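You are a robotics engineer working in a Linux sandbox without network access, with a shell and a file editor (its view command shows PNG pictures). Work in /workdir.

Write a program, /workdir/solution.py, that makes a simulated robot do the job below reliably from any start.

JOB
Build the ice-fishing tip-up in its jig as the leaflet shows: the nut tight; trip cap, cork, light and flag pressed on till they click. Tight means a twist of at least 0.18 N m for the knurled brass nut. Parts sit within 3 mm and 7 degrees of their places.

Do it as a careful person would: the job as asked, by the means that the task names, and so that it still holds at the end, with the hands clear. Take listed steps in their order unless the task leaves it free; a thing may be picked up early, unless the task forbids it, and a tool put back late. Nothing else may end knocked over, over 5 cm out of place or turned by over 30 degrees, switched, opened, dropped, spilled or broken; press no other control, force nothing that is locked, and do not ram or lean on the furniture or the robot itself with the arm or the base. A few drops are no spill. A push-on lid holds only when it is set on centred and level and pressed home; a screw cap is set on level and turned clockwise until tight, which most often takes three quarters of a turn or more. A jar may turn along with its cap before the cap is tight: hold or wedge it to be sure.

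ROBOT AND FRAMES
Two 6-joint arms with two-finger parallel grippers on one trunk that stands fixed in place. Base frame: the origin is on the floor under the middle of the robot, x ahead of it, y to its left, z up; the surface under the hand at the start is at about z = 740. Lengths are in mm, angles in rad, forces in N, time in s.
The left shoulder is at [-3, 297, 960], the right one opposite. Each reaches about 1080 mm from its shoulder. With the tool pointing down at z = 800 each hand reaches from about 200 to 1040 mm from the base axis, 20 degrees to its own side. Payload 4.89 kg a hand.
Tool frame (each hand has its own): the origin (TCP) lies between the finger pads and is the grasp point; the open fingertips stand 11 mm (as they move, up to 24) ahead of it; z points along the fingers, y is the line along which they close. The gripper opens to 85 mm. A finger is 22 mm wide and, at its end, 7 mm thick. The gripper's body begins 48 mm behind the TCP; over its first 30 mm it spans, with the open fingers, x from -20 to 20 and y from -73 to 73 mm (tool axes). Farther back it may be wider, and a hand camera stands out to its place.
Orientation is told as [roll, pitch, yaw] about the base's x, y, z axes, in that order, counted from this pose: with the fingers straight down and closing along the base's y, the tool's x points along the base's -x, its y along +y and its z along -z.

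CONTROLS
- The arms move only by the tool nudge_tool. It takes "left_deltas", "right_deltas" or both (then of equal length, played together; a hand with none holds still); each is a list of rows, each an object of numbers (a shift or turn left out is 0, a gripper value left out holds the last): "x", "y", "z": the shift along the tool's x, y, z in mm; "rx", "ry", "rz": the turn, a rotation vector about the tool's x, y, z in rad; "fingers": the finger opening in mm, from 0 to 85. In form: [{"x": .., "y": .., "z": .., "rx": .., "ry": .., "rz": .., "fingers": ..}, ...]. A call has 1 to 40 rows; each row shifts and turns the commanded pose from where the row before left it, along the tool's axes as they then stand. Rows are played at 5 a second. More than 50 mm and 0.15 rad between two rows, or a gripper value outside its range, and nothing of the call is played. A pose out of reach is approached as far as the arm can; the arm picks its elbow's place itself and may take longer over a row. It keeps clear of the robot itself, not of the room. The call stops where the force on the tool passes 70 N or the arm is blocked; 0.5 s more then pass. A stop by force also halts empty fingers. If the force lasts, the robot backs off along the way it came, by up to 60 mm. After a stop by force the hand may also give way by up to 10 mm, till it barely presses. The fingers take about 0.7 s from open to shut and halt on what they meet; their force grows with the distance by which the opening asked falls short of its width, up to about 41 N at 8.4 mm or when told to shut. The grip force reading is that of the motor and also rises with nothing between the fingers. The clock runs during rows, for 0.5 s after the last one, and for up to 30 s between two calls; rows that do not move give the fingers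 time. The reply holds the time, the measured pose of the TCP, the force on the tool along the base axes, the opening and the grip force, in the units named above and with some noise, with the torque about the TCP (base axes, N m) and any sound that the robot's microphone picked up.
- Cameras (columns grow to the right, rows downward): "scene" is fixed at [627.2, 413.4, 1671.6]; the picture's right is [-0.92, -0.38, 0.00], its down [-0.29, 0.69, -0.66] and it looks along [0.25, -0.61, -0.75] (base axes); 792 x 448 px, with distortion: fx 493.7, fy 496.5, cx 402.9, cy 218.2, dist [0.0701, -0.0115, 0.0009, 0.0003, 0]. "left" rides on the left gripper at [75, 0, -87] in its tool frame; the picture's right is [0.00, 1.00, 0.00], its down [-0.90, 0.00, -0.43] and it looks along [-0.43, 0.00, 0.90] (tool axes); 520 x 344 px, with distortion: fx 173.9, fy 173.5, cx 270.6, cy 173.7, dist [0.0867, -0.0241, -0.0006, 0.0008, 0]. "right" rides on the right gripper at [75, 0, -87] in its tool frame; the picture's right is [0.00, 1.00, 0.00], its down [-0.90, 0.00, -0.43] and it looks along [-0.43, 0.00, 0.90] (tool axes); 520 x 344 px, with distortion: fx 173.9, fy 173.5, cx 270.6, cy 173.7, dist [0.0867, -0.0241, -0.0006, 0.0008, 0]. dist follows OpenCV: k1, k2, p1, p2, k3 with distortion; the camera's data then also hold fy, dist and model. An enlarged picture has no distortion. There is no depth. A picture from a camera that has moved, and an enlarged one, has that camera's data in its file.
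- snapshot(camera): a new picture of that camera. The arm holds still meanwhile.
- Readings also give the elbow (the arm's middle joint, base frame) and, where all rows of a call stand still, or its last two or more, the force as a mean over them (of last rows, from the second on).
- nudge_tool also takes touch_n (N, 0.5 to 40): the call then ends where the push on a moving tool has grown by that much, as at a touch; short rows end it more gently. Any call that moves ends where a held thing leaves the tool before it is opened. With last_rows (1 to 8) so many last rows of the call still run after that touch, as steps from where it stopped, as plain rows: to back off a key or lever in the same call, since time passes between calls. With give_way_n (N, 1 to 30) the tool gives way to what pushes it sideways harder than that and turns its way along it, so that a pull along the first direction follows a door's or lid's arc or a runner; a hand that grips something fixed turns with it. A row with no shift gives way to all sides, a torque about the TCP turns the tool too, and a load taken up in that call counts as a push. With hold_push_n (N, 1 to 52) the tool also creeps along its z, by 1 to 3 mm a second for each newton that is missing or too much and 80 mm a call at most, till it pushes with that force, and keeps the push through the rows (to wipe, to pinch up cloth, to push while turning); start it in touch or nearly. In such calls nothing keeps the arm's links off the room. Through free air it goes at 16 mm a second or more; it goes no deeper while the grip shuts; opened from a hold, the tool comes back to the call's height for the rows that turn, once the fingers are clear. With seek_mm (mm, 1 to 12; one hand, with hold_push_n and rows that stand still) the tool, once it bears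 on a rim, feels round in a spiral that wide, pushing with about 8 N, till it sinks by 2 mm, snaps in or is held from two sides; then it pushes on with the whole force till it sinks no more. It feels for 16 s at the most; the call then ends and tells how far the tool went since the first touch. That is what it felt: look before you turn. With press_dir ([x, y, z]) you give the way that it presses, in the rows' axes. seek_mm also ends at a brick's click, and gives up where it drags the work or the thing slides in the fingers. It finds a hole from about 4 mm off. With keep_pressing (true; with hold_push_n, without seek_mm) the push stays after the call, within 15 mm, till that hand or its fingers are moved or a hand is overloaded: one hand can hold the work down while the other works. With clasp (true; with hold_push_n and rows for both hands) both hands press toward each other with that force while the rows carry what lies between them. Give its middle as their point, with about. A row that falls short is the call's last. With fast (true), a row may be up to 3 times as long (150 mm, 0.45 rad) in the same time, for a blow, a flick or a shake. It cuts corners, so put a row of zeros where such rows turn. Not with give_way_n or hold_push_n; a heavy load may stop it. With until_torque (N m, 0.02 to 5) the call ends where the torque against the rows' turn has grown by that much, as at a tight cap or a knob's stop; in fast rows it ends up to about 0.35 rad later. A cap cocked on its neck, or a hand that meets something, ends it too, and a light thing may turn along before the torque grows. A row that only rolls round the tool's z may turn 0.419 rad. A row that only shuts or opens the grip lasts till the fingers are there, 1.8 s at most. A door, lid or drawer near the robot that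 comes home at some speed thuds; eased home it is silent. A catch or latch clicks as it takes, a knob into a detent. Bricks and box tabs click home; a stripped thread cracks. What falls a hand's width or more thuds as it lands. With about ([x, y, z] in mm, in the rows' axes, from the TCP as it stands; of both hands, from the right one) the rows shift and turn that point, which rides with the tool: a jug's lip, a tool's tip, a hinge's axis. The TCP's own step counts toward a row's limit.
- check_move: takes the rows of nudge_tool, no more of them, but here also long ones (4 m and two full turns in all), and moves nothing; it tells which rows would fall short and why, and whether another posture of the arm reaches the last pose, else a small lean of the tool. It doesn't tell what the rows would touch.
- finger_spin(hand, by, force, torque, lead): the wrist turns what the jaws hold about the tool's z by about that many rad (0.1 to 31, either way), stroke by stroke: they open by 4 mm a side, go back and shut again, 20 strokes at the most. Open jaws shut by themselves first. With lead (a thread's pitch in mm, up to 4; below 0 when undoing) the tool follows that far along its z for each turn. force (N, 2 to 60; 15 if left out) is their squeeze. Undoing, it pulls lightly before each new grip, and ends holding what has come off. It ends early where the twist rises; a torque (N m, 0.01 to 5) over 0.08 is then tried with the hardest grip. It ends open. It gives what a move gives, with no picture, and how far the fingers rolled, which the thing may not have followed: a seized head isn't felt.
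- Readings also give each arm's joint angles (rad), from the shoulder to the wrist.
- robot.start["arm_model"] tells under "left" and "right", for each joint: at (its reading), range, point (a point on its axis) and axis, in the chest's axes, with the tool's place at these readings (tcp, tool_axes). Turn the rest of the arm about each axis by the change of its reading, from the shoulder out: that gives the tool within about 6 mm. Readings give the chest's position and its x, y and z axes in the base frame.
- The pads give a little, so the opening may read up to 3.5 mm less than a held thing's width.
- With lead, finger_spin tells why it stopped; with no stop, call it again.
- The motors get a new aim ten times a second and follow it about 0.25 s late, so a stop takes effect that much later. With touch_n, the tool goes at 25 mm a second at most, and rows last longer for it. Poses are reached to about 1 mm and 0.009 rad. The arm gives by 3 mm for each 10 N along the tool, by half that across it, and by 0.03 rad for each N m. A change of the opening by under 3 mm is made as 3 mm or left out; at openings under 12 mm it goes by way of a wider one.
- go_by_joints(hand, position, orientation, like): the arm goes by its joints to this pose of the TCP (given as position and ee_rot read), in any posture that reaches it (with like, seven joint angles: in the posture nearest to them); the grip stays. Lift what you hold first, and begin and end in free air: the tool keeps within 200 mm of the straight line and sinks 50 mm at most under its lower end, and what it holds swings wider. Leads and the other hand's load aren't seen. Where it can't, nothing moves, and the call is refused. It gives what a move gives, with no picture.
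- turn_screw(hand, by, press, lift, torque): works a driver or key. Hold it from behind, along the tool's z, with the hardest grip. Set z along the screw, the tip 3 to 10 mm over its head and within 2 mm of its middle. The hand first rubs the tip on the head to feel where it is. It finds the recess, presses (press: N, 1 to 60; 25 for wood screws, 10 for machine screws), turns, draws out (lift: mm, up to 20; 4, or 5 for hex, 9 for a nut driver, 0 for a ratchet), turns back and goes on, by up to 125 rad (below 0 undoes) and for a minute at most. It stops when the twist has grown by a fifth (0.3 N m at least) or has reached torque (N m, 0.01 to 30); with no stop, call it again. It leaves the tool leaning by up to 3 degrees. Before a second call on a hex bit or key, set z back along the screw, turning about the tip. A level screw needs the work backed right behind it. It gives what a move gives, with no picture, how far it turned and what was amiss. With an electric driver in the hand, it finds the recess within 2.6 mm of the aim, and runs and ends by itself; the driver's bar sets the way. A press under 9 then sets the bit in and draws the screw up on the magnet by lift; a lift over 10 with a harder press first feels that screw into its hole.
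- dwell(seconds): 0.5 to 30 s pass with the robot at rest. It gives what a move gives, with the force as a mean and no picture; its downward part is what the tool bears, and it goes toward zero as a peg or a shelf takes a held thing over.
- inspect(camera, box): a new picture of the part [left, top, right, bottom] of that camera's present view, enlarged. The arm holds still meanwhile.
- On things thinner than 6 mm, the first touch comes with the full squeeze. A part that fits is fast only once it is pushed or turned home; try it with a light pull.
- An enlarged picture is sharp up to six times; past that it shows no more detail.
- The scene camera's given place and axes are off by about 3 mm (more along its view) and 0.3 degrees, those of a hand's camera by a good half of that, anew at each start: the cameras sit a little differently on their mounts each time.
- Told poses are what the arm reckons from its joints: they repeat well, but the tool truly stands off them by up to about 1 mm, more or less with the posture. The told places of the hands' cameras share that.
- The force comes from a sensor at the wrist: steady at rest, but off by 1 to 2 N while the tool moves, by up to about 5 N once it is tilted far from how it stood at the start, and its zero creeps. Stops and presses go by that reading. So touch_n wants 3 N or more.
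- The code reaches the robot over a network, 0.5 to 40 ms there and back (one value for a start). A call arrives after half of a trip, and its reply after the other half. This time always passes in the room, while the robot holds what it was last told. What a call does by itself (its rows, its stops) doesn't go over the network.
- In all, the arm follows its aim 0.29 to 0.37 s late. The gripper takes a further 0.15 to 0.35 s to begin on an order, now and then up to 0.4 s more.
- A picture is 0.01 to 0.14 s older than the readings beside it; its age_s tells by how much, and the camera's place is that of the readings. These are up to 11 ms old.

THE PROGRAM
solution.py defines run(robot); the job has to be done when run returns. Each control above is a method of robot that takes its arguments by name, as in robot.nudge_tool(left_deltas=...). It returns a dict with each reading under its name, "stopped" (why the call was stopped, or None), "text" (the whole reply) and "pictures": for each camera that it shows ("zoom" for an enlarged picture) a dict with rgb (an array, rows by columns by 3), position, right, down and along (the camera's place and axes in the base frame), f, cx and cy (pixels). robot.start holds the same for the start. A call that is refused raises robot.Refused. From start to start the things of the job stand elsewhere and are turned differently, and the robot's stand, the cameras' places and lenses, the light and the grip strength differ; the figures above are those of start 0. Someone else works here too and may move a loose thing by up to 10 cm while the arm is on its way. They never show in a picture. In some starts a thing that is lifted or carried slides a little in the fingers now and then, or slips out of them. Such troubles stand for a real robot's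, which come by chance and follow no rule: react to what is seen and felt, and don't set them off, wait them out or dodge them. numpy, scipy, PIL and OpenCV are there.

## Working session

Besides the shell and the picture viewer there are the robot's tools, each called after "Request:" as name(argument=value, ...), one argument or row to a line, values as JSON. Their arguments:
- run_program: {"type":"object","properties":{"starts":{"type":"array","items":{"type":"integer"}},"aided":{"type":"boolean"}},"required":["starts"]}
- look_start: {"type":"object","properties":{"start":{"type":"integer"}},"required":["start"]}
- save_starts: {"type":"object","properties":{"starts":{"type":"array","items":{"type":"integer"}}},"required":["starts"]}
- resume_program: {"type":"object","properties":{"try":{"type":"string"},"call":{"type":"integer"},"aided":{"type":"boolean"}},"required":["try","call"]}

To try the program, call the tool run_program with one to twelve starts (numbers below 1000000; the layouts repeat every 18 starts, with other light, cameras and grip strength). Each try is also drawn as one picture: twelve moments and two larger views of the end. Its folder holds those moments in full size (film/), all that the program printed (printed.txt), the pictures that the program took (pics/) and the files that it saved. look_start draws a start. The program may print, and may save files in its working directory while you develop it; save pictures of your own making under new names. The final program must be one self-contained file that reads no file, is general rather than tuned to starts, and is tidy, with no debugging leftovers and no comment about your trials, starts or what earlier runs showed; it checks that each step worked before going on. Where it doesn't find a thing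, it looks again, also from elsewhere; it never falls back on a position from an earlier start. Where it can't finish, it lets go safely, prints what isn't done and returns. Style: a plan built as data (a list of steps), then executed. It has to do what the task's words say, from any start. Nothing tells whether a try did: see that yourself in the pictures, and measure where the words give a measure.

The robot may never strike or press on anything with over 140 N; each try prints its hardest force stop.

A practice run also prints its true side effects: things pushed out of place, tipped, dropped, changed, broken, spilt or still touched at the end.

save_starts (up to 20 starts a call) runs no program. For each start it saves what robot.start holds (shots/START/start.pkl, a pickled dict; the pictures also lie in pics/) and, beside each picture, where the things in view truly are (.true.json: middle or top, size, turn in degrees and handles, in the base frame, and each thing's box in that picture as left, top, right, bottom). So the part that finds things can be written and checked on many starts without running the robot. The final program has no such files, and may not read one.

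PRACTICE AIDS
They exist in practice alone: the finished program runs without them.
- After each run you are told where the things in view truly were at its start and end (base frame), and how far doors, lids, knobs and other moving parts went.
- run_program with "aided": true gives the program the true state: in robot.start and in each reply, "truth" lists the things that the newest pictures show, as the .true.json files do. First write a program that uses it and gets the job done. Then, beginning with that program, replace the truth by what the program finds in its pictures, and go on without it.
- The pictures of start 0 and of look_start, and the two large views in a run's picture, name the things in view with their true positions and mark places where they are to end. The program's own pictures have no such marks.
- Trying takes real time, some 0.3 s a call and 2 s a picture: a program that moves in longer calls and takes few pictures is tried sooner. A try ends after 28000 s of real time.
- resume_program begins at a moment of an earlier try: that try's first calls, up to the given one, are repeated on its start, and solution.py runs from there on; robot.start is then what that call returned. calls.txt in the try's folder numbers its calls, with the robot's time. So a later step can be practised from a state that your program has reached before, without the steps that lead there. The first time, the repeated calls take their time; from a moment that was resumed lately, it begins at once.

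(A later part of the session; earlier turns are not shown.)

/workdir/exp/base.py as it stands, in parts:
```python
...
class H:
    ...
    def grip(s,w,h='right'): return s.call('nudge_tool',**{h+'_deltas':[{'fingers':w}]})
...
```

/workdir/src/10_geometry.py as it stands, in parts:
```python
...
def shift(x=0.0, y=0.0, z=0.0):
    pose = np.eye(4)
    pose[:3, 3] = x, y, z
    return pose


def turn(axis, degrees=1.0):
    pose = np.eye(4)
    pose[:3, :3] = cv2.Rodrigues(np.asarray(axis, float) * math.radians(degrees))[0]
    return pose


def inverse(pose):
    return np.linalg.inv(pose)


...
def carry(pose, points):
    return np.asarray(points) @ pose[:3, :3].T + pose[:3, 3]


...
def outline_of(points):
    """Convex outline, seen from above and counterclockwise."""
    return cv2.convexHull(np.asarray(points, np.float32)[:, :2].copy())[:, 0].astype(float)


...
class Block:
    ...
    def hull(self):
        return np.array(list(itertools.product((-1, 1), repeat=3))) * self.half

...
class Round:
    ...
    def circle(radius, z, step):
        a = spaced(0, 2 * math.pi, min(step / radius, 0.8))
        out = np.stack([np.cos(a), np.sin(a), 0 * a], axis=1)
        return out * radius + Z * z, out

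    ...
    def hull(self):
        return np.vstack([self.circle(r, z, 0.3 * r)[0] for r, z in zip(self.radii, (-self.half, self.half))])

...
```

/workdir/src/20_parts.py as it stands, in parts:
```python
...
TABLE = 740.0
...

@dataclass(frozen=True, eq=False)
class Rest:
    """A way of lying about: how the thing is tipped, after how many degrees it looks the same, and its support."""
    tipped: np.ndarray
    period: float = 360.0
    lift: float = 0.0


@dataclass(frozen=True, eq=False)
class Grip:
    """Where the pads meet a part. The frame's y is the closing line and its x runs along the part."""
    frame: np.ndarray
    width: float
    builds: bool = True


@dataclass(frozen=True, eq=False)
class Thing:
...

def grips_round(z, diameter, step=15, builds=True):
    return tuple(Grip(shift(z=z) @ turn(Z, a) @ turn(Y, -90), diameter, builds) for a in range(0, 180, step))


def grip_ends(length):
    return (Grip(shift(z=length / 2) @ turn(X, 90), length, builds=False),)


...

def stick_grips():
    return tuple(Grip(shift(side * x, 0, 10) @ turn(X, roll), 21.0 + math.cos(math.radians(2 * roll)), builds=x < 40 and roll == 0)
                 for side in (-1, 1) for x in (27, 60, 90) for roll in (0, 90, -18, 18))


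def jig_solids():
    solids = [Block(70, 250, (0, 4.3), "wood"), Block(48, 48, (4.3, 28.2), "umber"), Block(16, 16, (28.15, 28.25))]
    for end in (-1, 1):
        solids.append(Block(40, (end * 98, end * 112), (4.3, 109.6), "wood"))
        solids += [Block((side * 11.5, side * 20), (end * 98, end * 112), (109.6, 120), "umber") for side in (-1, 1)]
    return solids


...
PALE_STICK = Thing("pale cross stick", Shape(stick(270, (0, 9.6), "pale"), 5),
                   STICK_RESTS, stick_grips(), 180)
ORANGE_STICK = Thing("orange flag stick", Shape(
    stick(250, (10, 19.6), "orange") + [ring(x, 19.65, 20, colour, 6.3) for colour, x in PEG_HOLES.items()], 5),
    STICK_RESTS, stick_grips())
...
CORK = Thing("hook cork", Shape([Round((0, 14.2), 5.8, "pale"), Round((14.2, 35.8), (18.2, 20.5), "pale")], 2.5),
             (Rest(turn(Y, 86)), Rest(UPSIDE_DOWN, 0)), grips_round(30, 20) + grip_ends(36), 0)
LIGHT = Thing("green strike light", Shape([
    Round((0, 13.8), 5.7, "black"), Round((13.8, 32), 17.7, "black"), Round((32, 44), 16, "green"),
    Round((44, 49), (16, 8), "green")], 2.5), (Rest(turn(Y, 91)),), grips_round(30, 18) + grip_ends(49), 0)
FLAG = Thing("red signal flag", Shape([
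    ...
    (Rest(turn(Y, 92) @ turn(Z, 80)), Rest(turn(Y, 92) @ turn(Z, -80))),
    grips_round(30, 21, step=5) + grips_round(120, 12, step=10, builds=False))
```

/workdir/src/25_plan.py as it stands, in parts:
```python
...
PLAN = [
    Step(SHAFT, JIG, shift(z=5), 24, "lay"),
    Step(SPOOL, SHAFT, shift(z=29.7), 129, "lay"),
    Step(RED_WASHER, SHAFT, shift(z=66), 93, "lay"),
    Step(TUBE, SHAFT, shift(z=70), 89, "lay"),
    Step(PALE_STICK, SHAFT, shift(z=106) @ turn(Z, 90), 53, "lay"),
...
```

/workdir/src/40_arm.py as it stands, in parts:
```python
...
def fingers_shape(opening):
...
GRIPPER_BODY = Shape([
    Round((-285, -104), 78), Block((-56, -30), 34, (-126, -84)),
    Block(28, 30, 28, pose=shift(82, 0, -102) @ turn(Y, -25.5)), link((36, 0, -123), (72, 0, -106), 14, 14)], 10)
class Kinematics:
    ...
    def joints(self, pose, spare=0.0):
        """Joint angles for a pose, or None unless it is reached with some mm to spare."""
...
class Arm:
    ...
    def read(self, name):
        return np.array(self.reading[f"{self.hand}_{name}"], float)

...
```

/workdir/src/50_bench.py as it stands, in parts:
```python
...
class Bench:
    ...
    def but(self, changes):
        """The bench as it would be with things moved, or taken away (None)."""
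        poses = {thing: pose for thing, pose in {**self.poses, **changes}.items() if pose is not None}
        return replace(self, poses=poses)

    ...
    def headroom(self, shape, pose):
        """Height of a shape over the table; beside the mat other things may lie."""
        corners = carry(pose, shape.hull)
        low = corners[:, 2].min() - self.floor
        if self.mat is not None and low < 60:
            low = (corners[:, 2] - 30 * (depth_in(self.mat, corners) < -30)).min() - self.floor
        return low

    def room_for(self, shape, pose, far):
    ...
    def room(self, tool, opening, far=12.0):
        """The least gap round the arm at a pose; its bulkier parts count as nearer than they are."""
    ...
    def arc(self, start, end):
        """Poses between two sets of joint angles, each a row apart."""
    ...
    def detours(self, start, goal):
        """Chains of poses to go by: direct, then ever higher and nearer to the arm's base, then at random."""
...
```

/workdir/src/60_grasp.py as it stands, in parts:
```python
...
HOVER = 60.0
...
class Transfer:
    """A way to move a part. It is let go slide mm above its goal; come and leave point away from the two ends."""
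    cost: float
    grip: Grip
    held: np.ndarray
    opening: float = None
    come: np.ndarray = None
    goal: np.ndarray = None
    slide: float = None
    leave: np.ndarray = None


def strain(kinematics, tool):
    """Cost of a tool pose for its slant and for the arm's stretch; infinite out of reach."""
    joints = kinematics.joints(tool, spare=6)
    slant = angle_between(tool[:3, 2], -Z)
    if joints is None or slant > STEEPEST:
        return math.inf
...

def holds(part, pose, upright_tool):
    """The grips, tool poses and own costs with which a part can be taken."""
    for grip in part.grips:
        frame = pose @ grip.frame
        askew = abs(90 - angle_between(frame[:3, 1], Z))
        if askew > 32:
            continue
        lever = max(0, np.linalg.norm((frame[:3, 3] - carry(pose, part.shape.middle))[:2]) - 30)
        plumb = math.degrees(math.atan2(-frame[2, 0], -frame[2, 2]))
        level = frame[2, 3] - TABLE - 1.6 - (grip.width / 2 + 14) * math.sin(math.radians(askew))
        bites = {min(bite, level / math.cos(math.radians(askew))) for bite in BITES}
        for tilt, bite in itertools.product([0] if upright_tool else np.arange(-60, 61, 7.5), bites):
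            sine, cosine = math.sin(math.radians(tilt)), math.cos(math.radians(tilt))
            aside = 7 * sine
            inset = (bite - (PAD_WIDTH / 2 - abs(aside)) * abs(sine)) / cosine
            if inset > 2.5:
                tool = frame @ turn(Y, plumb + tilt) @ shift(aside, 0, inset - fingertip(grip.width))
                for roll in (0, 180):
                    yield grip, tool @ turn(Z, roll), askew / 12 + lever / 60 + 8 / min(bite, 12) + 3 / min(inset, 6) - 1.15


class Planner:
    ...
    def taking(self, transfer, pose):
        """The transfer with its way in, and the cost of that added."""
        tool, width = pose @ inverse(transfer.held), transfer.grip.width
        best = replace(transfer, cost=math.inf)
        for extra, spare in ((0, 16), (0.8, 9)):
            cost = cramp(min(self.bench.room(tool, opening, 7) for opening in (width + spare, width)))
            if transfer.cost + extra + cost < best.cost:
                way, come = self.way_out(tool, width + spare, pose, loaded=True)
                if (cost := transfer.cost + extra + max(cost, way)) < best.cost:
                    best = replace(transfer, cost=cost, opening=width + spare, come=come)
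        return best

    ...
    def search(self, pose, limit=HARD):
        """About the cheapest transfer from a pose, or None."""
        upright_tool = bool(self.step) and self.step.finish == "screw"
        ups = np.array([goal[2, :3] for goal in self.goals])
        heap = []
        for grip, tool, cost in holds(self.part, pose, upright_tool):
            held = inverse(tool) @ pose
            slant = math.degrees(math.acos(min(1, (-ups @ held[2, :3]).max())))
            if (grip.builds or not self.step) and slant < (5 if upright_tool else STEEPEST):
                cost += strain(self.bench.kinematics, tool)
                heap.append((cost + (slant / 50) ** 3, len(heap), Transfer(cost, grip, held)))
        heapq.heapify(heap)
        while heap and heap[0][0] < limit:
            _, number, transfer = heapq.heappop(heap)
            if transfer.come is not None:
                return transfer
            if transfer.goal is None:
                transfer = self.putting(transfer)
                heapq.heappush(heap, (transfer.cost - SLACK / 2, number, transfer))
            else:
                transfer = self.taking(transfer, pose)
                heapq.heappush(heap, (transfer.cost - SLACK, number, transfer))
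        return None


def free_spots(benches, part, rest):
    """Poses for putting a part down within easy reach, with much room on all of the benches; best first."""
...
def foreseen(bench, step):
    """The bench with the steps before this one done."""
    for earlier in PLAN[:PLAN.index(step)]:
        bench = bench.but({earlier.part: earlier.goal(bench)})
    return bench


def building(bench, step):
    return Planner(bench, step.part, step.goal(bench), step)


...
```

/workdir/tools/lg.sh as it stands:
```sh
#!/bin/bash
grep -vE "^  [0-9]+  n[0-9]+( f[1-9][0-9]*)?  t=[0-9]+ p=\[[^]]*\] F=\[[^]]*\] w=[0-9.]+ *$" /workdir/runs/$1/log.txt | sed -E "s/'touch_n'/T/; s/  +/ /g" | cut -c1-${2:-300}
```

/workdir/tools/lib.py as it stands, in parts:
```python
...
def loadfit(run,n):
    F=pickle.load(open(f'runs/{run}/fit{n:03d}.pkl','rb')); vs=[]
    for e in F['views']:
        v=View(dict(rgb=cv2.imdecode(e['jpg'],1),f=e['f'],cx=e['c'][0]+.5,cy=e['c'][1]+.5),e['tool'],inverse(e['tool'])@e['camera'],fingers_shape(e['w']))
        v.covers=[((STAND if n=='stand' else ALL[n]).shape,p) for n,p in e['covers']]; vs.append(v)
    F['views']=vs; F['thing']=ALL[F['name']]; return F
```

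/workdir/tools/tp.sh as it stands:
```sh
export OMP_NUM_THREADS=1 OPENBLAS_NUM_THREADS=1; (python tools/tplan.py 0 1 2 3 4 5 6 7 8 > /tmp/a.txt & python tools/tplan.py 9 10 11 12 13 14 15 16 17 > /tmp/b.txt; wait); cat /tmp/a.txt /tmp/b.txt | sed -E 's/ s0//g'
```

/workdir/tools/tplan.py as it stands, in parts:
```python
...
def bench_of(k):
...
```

```bash
cd /workdir; ls runs | tail -4; wc -l runs/012_start0/calls.txt runs/013_start0/calls.txt; sed -n '170,174p;229,234p;271,275p' runs/012_start0/calls.txt | cut -c1-170; echo; sed -n '170,174p;229,234p;271,275p' runs/013_start0/calls.txt | cut -c1-170; bash tools/lg.sh 013_start0 380 | grep -v "^> \(verify\|insert\)" | sed -n '1,200p' | grep -v "confirm\|learn_hold\| take [a-z ]* moved"
```

```text
010_start50
011_start0
012_start0
013_start0
  327 runs/012_start0/calls.txt
  414 runs/013_start0/calls.txt
  741 total
170 359.9 s nudge_tool
171 360.0 s inspect
172 361.0 s dwell
173 364.6 s nudge_tool
174 364.6 s inspect
229 459.2 s nudge_tool
230 460.1 s nudge_tool
231 461.0 s nudge_tool
232 462.3 s nudge_tool
233 462.3 s inspect
234 464.5 s nudge_tool
271 533.3 s inspect
272 536.2 s nudge_tool
273 536.2 s inspect
274 540.2 s nudge_tool
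275 540.2 s inspect

170 359.9 s nudge_tool
171 360.0 s inspect
172 361.0 s dwell
173 364.6 s nudge_tool
174 364.6 s inspect
229 459.1 s nudge_tool
230 459.9 s nudge_tool
231 460.8 s nudge_tool
232 462.1 s nudge_tool
233 462.1 s inspect
234 463.9 s nudge_tool
271 532.3 s inspect
272 535.2 s nudge_tool
273 535.2 s inspect
274 536.2 s dwell
275 540.0 s nudge_tool
 274 dwell n0 {'seconds': 0.5} t=536 p=[848.9, -242.7, 974.8] F=[-0.3, 0.3, 1.8] w=85.2 
> locate knurled brass nut [76s]
> take knurled brass nut cost 0.7 w28 z [ 0.13 0.04 -0.99] -> [ 0.13 -0.04 -0.99] x [-0.96 0.26 -0.14] slide 0.0 goal [ 797.24 -415.48 740. ] [82s]
 283 n11 {T: 7.0} t=564 p=[973.3, -385.1, 766.9] F=[-0.4, -0.2, 1.2] w=44.4 
 289 n1 f0 t=570 p=[973.3, -385.1, 765.9] F=[0.3, 0.3, 0.6] w=27.6 
> set_down [92s]
 293 n5 {T: 5.0} t=578 p=[794.8, -414.7, 774.1] F=[-0.8, -0.6, 0.3] w=27.6 
 lower (8,) from [-0.78 0.69 32.12] lean [-0.03 0.26 0.14] height 7.6
 294 n11 {T: 3.5} t=581 p=[794.6, -414.9, 767.9] F=[0.0, -0.5, 1.6] w=27.6 stopped in row 9 (right hand): the force on the tool changed by as much as was asked; the commanded pose now lies on the row's line, as far along as the tool got
 lower (-3, 3.5, 1.0) from [-0.81 0.5 7.62] lean [-0.02 0.31 0.14] height 1.4
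 296 n5 {T: 10.0} t=585 p=[794.7, -414.7, 828.0] F=[-0.1, -0.3, 0.2] w=38.4 
> locate knurled brass nut [99s]
> take knurled brass nut cost 1.0 w28 z [ 0. 0. -1.] -> [-0. 0. -1.] x [-0.97 -0.26 0. ] slide 0.0 goal [ 889.69 -234.32 874.93] [102s]
 305 n11 {T: 7.0} t=602 p=[796.0, -415.2, 765.4] F=[-0.2, -1.0, 0.4] w=44.4 
 307 n1 f0 t=604 p=[795.7, -414.3, 765.1] F=[0.0, -0.9, 1.1] w=27.6 
FIT 9 check_hold knurled brass nut moved [-0.31 -0. 0.29] [ 0.01 1.13 -0. ] col -0.22 edge 0.92 at [ 890.02 -234.03 915.08] truth-err [ 0.04 0.97 -2.07]
 315 n13 {T: 5.0} t=616 p=[888.4, -234.9, 922.8] F=[-0.5, -0.1, 0.2] w=27.6 
 lower (21,) from [-0.38 -0.05 33.26] lean [0.12 0.07 0.03] height 22.0
 316 n22 {T: 4} t=621 p=[888.7, -234.8, 907.1] F=[0.2, -0.4, 0.9] w=27.6 stopped in row 20 (right hand): the force on the tool changed by as much as was asked; the commanded pose now lies on the row's line, as far along as the tool got
 lower (0, 4, 1.0) from [-0.28 -0.05 21.96] lean [0.12 0.07 0.03] height 6.3
 317 finger_spin n0 {'by': 20, 'force': 20, 'torque': 0.3, 'lead': 1.25} t=689 p=[888.4, -234.4, 904.9] F=[-0.2, 0.0, 0.7] w=41.5 fingers rolled: 18.5 strokes: 7
FIT 10 check_hold knurled brass nut moved [1.41 0.44 1.21] [ 0.02 -0.93 -0. ] col 0.35 edge 0.94 at [ 889.23 -234.76 877.08] truth-err [-0.79 0.25 -1.07]
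 319 finger_spin n0 {'by': 20, 'force': 20, 'torque': 0.3, 'lead': 1.25} t=754 p=[888.4, -233.5, 902.9] F=[-0.6, -0.6, 0.4] w=41.5 fingers rolled: 15.708 strokes: 6
FIT 11 check_hold knurled brass nut moved [0.1 0.37 0.74] [ 0.02 0.06 -0. ] col 0.14 edge 0.89 at [ 889.46 -234.16 874.35] truth-err [-0.54 0.86 -0.8 ]
 321 finger_spin n0 {'by': 20, 'force': 20, 'torque': 0.3, 'lead': 1.25} t=790 p=[888.0, -233.9, 903.0] F=[0.0, 0.0, -0.1] w=41.5 fingers rolled: 3.613 strokes: 4 stopped: the twist at the wrist rose to the torque asked for
FIT 12 check_hold knurled brass nut moved [-2.3 -0.38 1.27] [-0.02 -0.77 -0. ] col 0.27 edge 0.77 at [ 890.77 -233.48 873.21] truth-err [ 0.48 1.54 -1.94]
 324 n5 {T: 10.0} t=794 p=[887.8, -234.0, 962.5] F=[-0.4, -0.1, 0.1] w=38.4 
FIT 13 verify knurled brass nut moved [-0.3 0.13 0.52] [-0.1 -0.07 0. ] col -0.17 edge 0.89 at [ 889.4 -234.2 875.45] truth-err [-0.66 0.8 0.31]
FIT 14 verify spool shaft moved [-0.01 0.17 -0. ] [-0.23 -0.01 0. ] col 0.18 edge 0.90 at [ 889.15 -234.22 744.93] truth-err [-0.61 0.95 0.18]
STATE 8 call 329
> locate black trip cap [255s]
> take black trip cap cost 1.4 w16 z [ 0.15 -0.21 -0.97] -> [ 0.23 0.06 -0.97] x [-0.94 -0.25 -0.24] slide 0.0 goal [ 889.74 -233.91 891.93] [260s]
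 338 n11 {T: 7.0} t=828 p=[954.2, -673.4, 767.7] F=[0.3, 0.0, 1.1] w=32.4 
 339 n1 f0 t=830 p=[954.1, -673.4, 767.5] F=[0.0, -0.3, 1.4] w=15.6 
FIT 19 check_hold black trip cap moved [-0.56 -0.03 0.88] [0. 0.22 0.01] col 0.12 edge 0.80 at [ 889.57 -232.7 913.57] truth-err [ 0.69 1.34 -2.58]
 348 n13 {T: 5.0} t=844 p=[887.0, -235.3, 925.0] F=[0.2, -0.4, 0.9] w=15.6 
 lower (4,) from [-0.03 -0.45 16.47] lean [0.05 0. 0.13] height 4.2
 349 n17 {T: 32} t=848 p=[887.9, -234.6, 921.8] F=[-1.6, -0.5, 22.7] w=15.6 heard: snap
 lower (-12, 32, 1.0) from [ 0.47 -0.35 4.17] lean [0.05 0. 0.13] height 1.0
 352 n5 {T: 10.0} t=854 p=[887.3, -235.1, 972.2] F=[-0.5, -0.2, 0.3] w=25.9 
FIT 20 verify black trip cap moved [ 0.04 -0.14 0.68] [-0.1 -0.08 0.69] col 0.49 edge 0.83 at [ 889.8 -234.07 892.61] truth-err [-0.18 0.97 -2.54]
FIT 21 verify spool shaft moved [0. 0. 0.] [ 0. -0. 0.] col 0.00 edge 0.00 at [ 889.15 -234.22 744.93] truth-err [-0.61 0.95 0.18]
STATE 9 call 357
> locate hook cork [288s]
> take hook cork cost 4.2 w20 z [ 0.71 -0. -0.71] -> [-0. 0.67 -0.75] x [-0. 0.75 0.67] slide 0.0 goal [ 952.08 -233.56 856.86] [292s]
 365 n11 {T: 7.0} t=873 p=[733.0, -337.4, 768.0] F=[-0.3, -0.5, 1.7] w=36.0 
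 367 n1 f0 t=876 p=[732.9, -337.2, 765.9] F=[-0.7, 0.1, 2.0] w=20.4 
FIT 26 check_hold hook cork moved [ 0.17 0. -0.19] [ 0. -0.13 0. ] col -0.22 edge 0.96 at [ 950.97 -234.59 883.55] truth-err [0.04 0.57 1.44]
 375 n12 {T: 5.0} t=890 p=[951.6, -249.9, 904.5] F=[0.0, -0.2, 0.7] w=20.4 
 lower (6,) from [ 0.05 0.01 17.64] lean [-0.38 0.21 0.15] height 7.0
 376 n20 {T: 32} t=895 p=[951.6, -249.8, 885.9] F=[-0.8, 0.0, 0.3] w=20.4 
 lower (-12, 32, 1.0) from [-0.55 -0.49 7.04] lean [-0.38 0.21 0.15] height -11.6
 378 n1 f30 t=897 p=[951.6, -250.3, 889.3] F=[-0.2, -0.1, 0.3] w=29.5 heard: thud
 379 n6 {T: 10.0} t=900 p=[952.4, -289.7, 933.9] F=[-0.9, 0.0, -0.5] w=29.5 
FIT 27 verify hook cork moved [-0.44 0.43 0.63] [-0.07 -0.09 -0. ] col -0.64 edge 0.15 at [ 951.67 -233.16 857.49] truth-err [ -5.36 -52.38 126.39]
STATE 10 call 384
> locate green strike light [313s]
> take green strike light cost 0.7 w18 z [ 0. -0. -1.] -> [ 0. -0. -1.] x [-0.26 0.97 -0. ] slide 0.0 goal [ 697.46 -334.45 749.31] [318s]
 392 n11 {T: 7.0} t=924 p=[666.4, -325.6, 766.0] F=[-0.2, -0.7, 0.0] w=33.6 
 395 n1 f0 t=927 p=[666.1, -325.9, 765.0] F=[0.4, 0.2, 0.8] w=17.5 
> set_down [324s]
 399 n5 {T: 5.0} t=935 p=[690.4, -305.5, 773.4] F=[0.2, 0.3, 0.6] w=17.5 
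 lower (8,) from [ 0.41 0.81 32.35] lean [0.08 0.02 0.02] height 7.7
 400 n11 {T: 3.5} t=938 p=[690.5, -305.3, 765.0] F=[0.7, 0.4, 1.6] w=17.5 stopped in row 11 (right hand): the force on the tool changed by as much as was asked; the commanded pose now lies on the row's line, as far along as the tool got
 lower (-3, 3.5, 1.0) from [0.61 0.51 7.75] lean [0.08 0.02 0.02] height -0.7
 402 n5 {T: 10.0} t=942 p=[690.0, -305.6, 824.7] F=[0.3, -0.3, 0.1] w=28.1 
> locate green strike light [331s]
> take green strike light cost 3.8 w18 z [ 0.23 -0.83 -0.5 ] -> [ 0.51 0.01 -0.86] x [-0.86 0. -0.51] slide 0.0 goal [ 995.07 -233.4 856.86] [334s]
trouble there is no free way for the arm
> locate green strike light [335s]
> take green strike light cost 3.8 w18 z [ 0.23 -0.83 -0.5 ] -> [ 0.52 0.01 -0.86] x [-0.86 0. -0.52] slide 0.0 goal [ 995.07 -233.4 856.86] [339s]
trouble there is no free way for the arm
```

View /workdir/runs/013_start0/film.png

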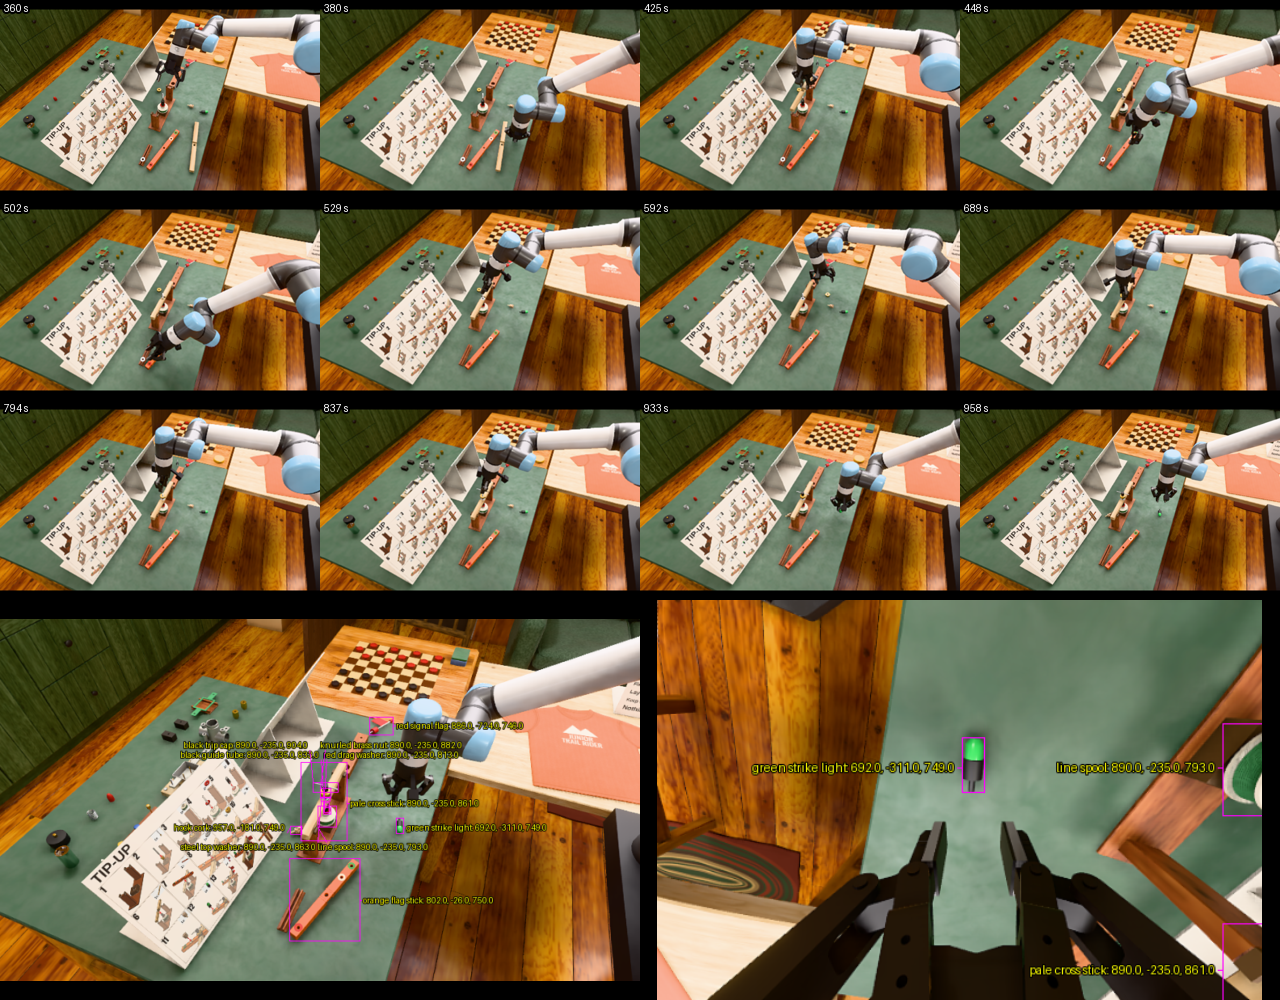

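```bash
cd /workdir; cat > tools/map.py <<'E'
_a=__import__('sys').argv[1:]; __import__('sys').argv[1:]=[]
__name__='x'; exec(open('/workdir/tools/tplan.py').read())
COL=dict(black=(0,0,0),brass=(200,160,0),green=(0,220,0),orange=(255,120,30),pale=(230,210,150),paper=(235,235,235),red=(230,0,0),steel=(150,160,180),umber=(90,60,30),white=(255,255,255),wood=(160,80,30))
def topmap(B,sc=.62,title=''):
    im=np.full((int(1150*sc),int(900*sc),3),90,np.uint8)
    px=lambda p:np.int32(np.column_stack([(p[:,0]-380)*sc,(330-p[:,1])*sc]))
    cv2.fillConvexPoly(im,px(B.mat),(110,150,125))
    for S,P in sorted(B.covers,key=lambda c:-c[0].radius):
        for s in S.solids:
            o=px(outline_of(carry(P@s.pose,s.hull()))); cv2.fillConvexPoly(im,o,COL.get(s.colour,(60,100,60))); cv2.polylines(im,[o],True,(60,60,60))
    for r in (800,920,1000): cv2.circle(im,tuple(px(B.kinematics.base[None])[0].tolist()),int(r*sc),(0,0,255))
    cv2.putText(im,title,(8,30),0,1,(255,255,0),2); return im
if _a:
    ims=[topmap(bench_of(int(k)),title=k) for k in _a]
    cv2.imwrite('/tmp/v.png',np.vstack([np.hstack(ims[i:i+3]) for i in range(0,len(ims),3)])[:,:,::-1])
E
python tools/map.py 2 3 7 12 14 15
```

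```text
(no output)
```

View /tmp/v.png

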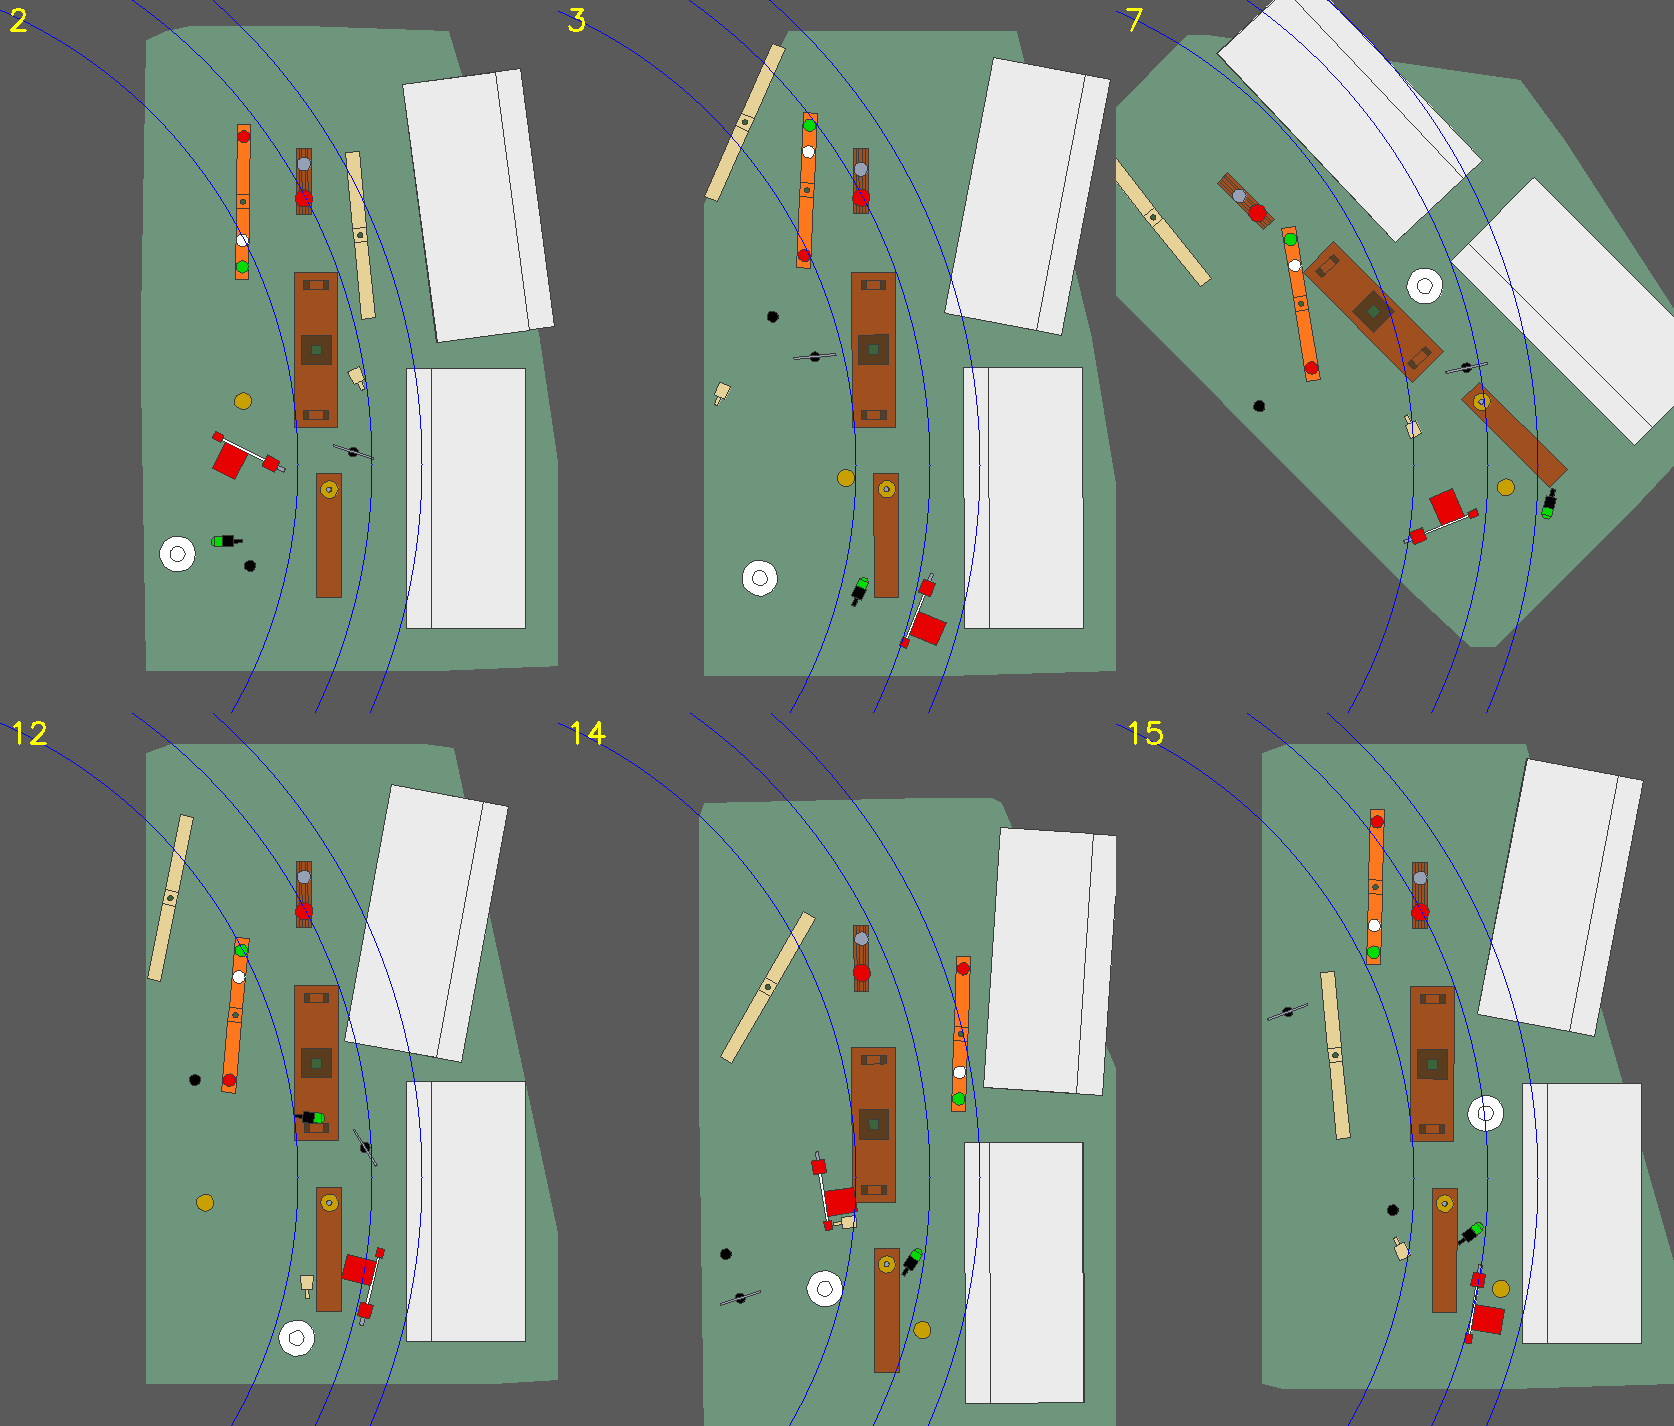

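```bash
cd /workdir; cat > /tmp/d.py <<'E'
import sys; sys.argv=sys.argv[:1]
__name__='x'; exec(open('/workdir/tools/tplan.py').read())
from collections import Counter
for k,part in ((2,PALE_STICK),(14,ORANGE_STICK),(7,LIGHT),(12,LIGHT),(14,LIGHT),(15,LIGHT),(3,LIGHT)):
    B0=bench_of(k); st=[s for s in PLAN if s.part is part][0]
    for name,B in (('now',B0),('later',foreseen(B0,st))):
        p=building(B,st); pose=B.poses[part]; C=Counter(); best=[]
        for g,tool,c in holds(part,pose,False):
            s=strain(B.kinematics,tool)
            if s>99: C['reach']+=1; continue
            t=p.taking(Transfer(c+s,g,inverse(tool)@pose),pose)
            if t.cost<99: best.append((round(t.cost,1),g.frame[:3,3],tool[:3,2],g.width)); continue
            if p.bench.room_for(fingers_shape(round(g.width+9)),tool,2)<.8: C['fingers']+=1
            elif p.bench.headroom(fingers_shape(round(g.width)),tool)<.8: C['table']+=1
            elif p.bench.room_for(GRIPPER_BODY,tool,7)<5.8: C['body']+=1
            elif p.bench.room(tool,g.width+9,2)<.8: C['links']+=1
            else: C['way']+=1
        print(k,part.name[:6],name,dict(C),len(best),sorted(best,key=lambda b:b[0])[:2],'spots',len(free_spots([B],part,part.rests[0])))
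E
OMP_NUM_THREADS=1 python /tmp/d.py | sed 's/np.float64//g; s/array//g'
```

```text
2 pale c now {'reach': 528} 0 [] spots 24
2 pale c later {'reach': 528} 0 [] spots 24
14 orange now {'reach': 528} 0 [] spots 24
14 orange later {'reach': 528} 0 [] spots 24
7 green  now {'reach': 91, 'fingers': 1} 0 [] spots 24
7 green  later {'reach': 91, 'fingers': 1} 0 [] spots 24
12 green  now {'fingers': 206, 'reach': 146} 0 [] spots 24
12 green  later {'fingers': 206, 'reach': 146} 0 [] spots 24
14 green  now {'fingers': 53, 'reach': 43} 0 [] spots 24
14 green  later {'fingers': 53, 'reach': 43} 0 [] spots 24
15 green  now {'fingers': 60, 'reach': 48} 0 [] spots 24
15 green  later {'fingers': 60, 'reach': 48} 0 [] spots 24
3 green  now {'fingers': 74, 'reach': 34} 0 [] spots 24
3 green  later {'fingers': 74, 'reach': 34} 0 [] spots 24
```

```bash
cd /workdir; python - <<'E'
s=open('src/20_parts.py').read()
a=s.index('@dataclass(frozen=True, eq=False)\nclass Grip'); b=s.index('@dataclass(frozen=True, eq=False)\nclass Thing')
s=s[:a]+'''@dataclass(frozen=True, eq=False)
class Grip:
    """Where the pads meet a part. The frame's y is the closing line and its x runs along the part.

    A grip that doesn't build only serves to move the part. With a skew, the pads come at an angle and square it.
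    """
    frame: np.ndarray
    width: float
    builds: bool = True
    skew: np.ndarray = None

    def squared(self, pose):
        """The part's pose once the fingers have shut."""
        return pose if self.skew is None else pose @ self.frame @ self.skew @ inverse(self.frame)


'''+s[b:]
a=s.index('def grips_round'); b=s.index('def grip_ends')
s=s[:a]+'''def grips_round(z, diameter, step=15, builds=True, skew=None):
    return tuple(Grip(shift(z=z) @ turn(Z, a) @ turn(Y, -90), diameter, builds, skew) for a in range(0, 180, step))


def moving_grips(*sections):
    """Further grips for a round part that lies on its side, at some (z, diameter) sections."""
    return sum((grips_round(z, diameter, builds=False, skew=skew)
                for z, diameter in sections for skew in (None, turn(Z, -27), turn(Z, 27))), ())


'''+s[b:]
a=s.index('def stick_grips'); b=s.index('def jig_solids')
s=s[:a]+'''def stick_grips():
    places = (-27, 27, -60, 60, -90, 90)
    return (tuple(Grip(shift(x, 0, 10), 22.0, builds=abs(x) < 40) for x in places)
            + tuple(Grip(shift(x, 0, 10) @ turn(X, 90), 20.0, builds=False) for x in places)
            + tuple(Grip(shift(x, 0, 17), 22.0, False, turn(X, roll)) for x in places for roll in (-21, -13, 13, 21)))


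'''+s[b:]
s=s.replace("grips_round(30, 20) + grip_ends(36)","\n             grips_round(30, 20) + moving_grips((24, 19.5), (6, 6)) + grip_ends(36)").replace(", \n",",\n")
s=s.replace("grips_round(30, 18) + grip_ends(49)","\n    grips_round(30, 18) + moving_grips((28, 18), (19, 18), (39, 16), (6, 6)) + grip_ends(49)").replace(", \n",",\n")
s=s.replace("grips_round(120, 12, step=10, builds=False)","moving_grips((24, 21), (6, 6), (120, 12))")
open('src/20_parts.py','w').write(s)

s=open('src/60_grasp.py').read()
s=s.replace('''    leave: np.ndarray = None

''','''    leave: np.ndarray = None

    def tool_at(self, pose, back=0.0):
        """The tool's pose for taking the part from a pose, or that far before it."""
        tool = self.grip.squared(pose) @ inverse(self.held)
        return shift(*self.come * back) @ tool if back else tool

''')
s=s.replace("        frame = pose @ grip.frame\n","        frame = grip.squared(pose) @ grip.frame\n")
s=s.replace("level = frame[2, 3] - TABLE - 1.6 - (grip.width / 2 + 14) * math.sin(math.radians(askew))",
 "level = frame[2, 3] - TABLE - 1.6 - (grip.width / 2 + 16) * math.sin(math.radians(askew))")
s=s.replace("askew / 12 + lever / 60 + 8","awkward + 8")
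s=s.replace("        plumb = math","        awkward = askew / 12 + lever / 60 + 1.5 * (grip.skew is not None) + 0.6 * (grip.width < 7 or grip.width > 30)\n        plumb = math")
s=s.replace("tool, width = pose @ inverse(transfer.held), transfer.grip.width","tool, width = transfer.tool_at(pose), transfer.grip.width")
s=s.replace("for extra, spare in ((0, 16), (0.8, 9)):","for extra, spare in ((0, 16), (0.8, 9 if transfer.grip.skew is None else 24)):")
s=s.replace("held = inverse(tool) @ pose\n","held = inverse(tool) @ grip.squared(pose)\n")
s=s.replace("def holds(part, pose, upright_tool):","def holds(part, pose, grips, upright_tool):").replace("    for grip in part.grips:","    for grip in grips:")
s=s.replace("holds(self.part, pose, upright_tool)","holds(self.part, pose, grips, upright_tool)")
s=s.replace("        heap = []\n","        grips, heap = [grip for grip in self.part.grips if grip.builds or not self.step], []\n")
s=s.replace("if (grip.builds or not self.step) and slant","if slant")
open('src/60_grasp.py','w').write(s)
E
bash tools/tp.sh; cat > /tmp/d.py <<'E'
import sys; sys.argv=sys.argv[:1]
__name__='x'; exec(open('/workdir/tools/tplan.py').read())
B=foreseen(bench_of(0),PLAN[10]); F=loadfit('013_start0',33) if os.path.exists('runs/013_start0/fit033.pkl') else loadfit('013_start0',32)
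B=B.but({LIGHT:F['out']}); tr=building(B,PLAN[10]).search(F['out']); goal=tr.tool_at(F['out'],HOVER); start=F['views'][-1].tool
print(F['name'],tr.cost,goal,B.room(goal,34,25),B.room(start,34,25),B.kinematics.joints(goal),B.kinematics.joints(start))
for v in list(B.detours(start,goal))[:8]:
    J=[B.kinematics.joints(p) for p in [start]+v+[goal]]
    print(None if any(q is None for q in J) else [round(B.room(p,34,25)) for a,b in zip(J,J[1:]) for p in B.arc(a,b)])
E
python /tmp/d.py
```

```text
0 17s nut 0.6 t8/8 w28 (0s) | ligh 0.7 t0/1 w18 (1s)
1 25s EARLY spoo 1.5 t15/15 w24 | EARLY ligh 2.7 t8/8 w49 | cap 0.7 t0/0 w68 (3s)
2 22s EARLY cork 1.4 t23/22 w20 | stic 3.6 t0/0 w22 (1s)
3 19s ligh 2.4 t0/1 w18 (2s)
4 31s nut 0.6 t15/15 w28 (0s) | cap 0.6 t0/0 w68 (4s) | ligh 2.3 t30/1 w49 (6s)
5 16s nut 0.6 t15/15 w28 (0s) | ligh 1.3 t1/1 w49 (1s)
6 19s EARLY stic 0.8 t23/23 w22 | EARLY cork 1.6 t15/11 w20 | nut 0.9 t23/23 w28 (0s) | ligh 0.7 t0/1 w16 (0s)
7 37s EARLY spoo 0.7 t0/0 w58 | EARLY stic 0.5 t0/0 w22 | nut 0.7 t15/15 w28 (0s) | cap 1.6 t15/15 w68 (3s) | ligh NONE (1s) | flag 1.0 t2/5 w21 (2s)
8 20s EARLY cap 0.5 t15/15 w16 | flag 1.1 t15/15 w21 (2s)
9 17s cork 1.5 t30/29 w20 (1s)
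10 23s EARLY cork 5.7 t16/9 w20 | ligh 0.7 t0/1 w16 (1s) | flag 1.1 t15/15 w21 (2s)
11 23s EARLY flag 2.7 t9/12 w21 | stic 2.2 t30/30 w22 (1s)
12 165s EARLY ligh NONE | cork 2.7 t3/4 w36 (3s) | ligh NONE (68s) | flag 3.1 t9/15 w21 (2s)
13 24s EARLY flag 1.3 t30/28 w21 | ligh 1.7 t8/7 w16 (1s)
14 47s EARLY cork NONE | EARLY flag 0.9 t1/10 w21 | stic 4.5 t23/23 w22 (1s) | nut 0.6 t15/15 w28 (0s) | cork 1.8 t23/21 w20 (2s) | ligh 3.0 t15/16 w16 (2s)
15 23s EARLY spoo 1.1 t15/15 w58 | nut 1.2 t23/23 w28 (0s) | ligh 1.1 t8/7 w16 (1s) | flag 3.6 t8/8 w21 (3s)
16 23s EARLY stic 0.6 t0/0 w22 | EARLY flag 1.6 t23/25 w21 | cork 0.7 t8/6 w20 (1s) | ligh 0.7 t0/1 w18 (1s)
17 18s nut 0.6 t15/15 w28 (0s) | cork 4.0 t45/45 w36 (4s) | ligh 0.5 t8/5 w16 (1s)
green strike light 3.687517506307656 [[   0.14   -0.96    0.23  685.77]
 [  -0.48   -0.27   -0.83 -292.15]
 [   0.87    0.     -0.5   822.98]
 [   0.      0.      0.      1.  ]] 22.69992601695067 25.0 [ 0.32  0.79  1.69  2.39  2.62 -1.48] [-0.08  0.55  1.69  2.23  1.57  1.15]
[25, 25, 25, 25, 25, 25, 25, 22, 19, 17, 15, 14, 14, 15, 10, 4, -1, -7, -8, -4, 4, 14, 23]
[25, 25, 25, 25, 25, 25, 25, 25, 25, 25, 25, 25, 25, 25, 20, 10, 4, -1, -7, -8, -4, 4, 14, 23, 23, 23]
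[25, 25, 25, 25, 25, 25, 25, 25, 25, 25, 25, 25, 25, 25, 25, 20, 10, 4, -1, -7, -8, -4, 4, 14, 23, 23, 23]
[25, 25, 25, 25, 25, 25, 25, 25, 25, 25, 25, 25, 25, 25, 25, 25, 20, 10, 4, -1, -7, -8, -4, 4, 13, 22, 22, 23, 23]
[25, 25, 25, 25, 25, 25, 25, 25, 25, 25, 25, 25, 25, 25, 25, 25, 20, 10, 4, -1, -7, -8, -4, 4, 13, 22, 22, 23, 23]
[25, 25, 25, 25, 25, 25, 25, 25, 25, 25, 25, 25, 25, 25, 25, 25, 25, 25, 25, 20, 10, 4, -1, -7, -9, -5, 3, 12, 21, 21, 22, 22, 22, 22, 23]
[25, 25, 25, 25, 25, 25, 25, 25, 25, 25, 25, 25, 25, 25, 25, 25, 25, 25, 25, 20, 10, 4, -1, -7, -9, -5, 3, 12, 21, 21, 22, 22, 22, 22, 23]
[25, 25, 25, 25, 25, 25, 25, 25, 25, 25, 25, 25, 25, 25, 25, 25, 25, 25, 25, 25, 25, 20, 10, 4, -1, -7, -9, -6, 2, 11, 20, 20, 21, 21, 21, 22, 22, 22, 23]
```

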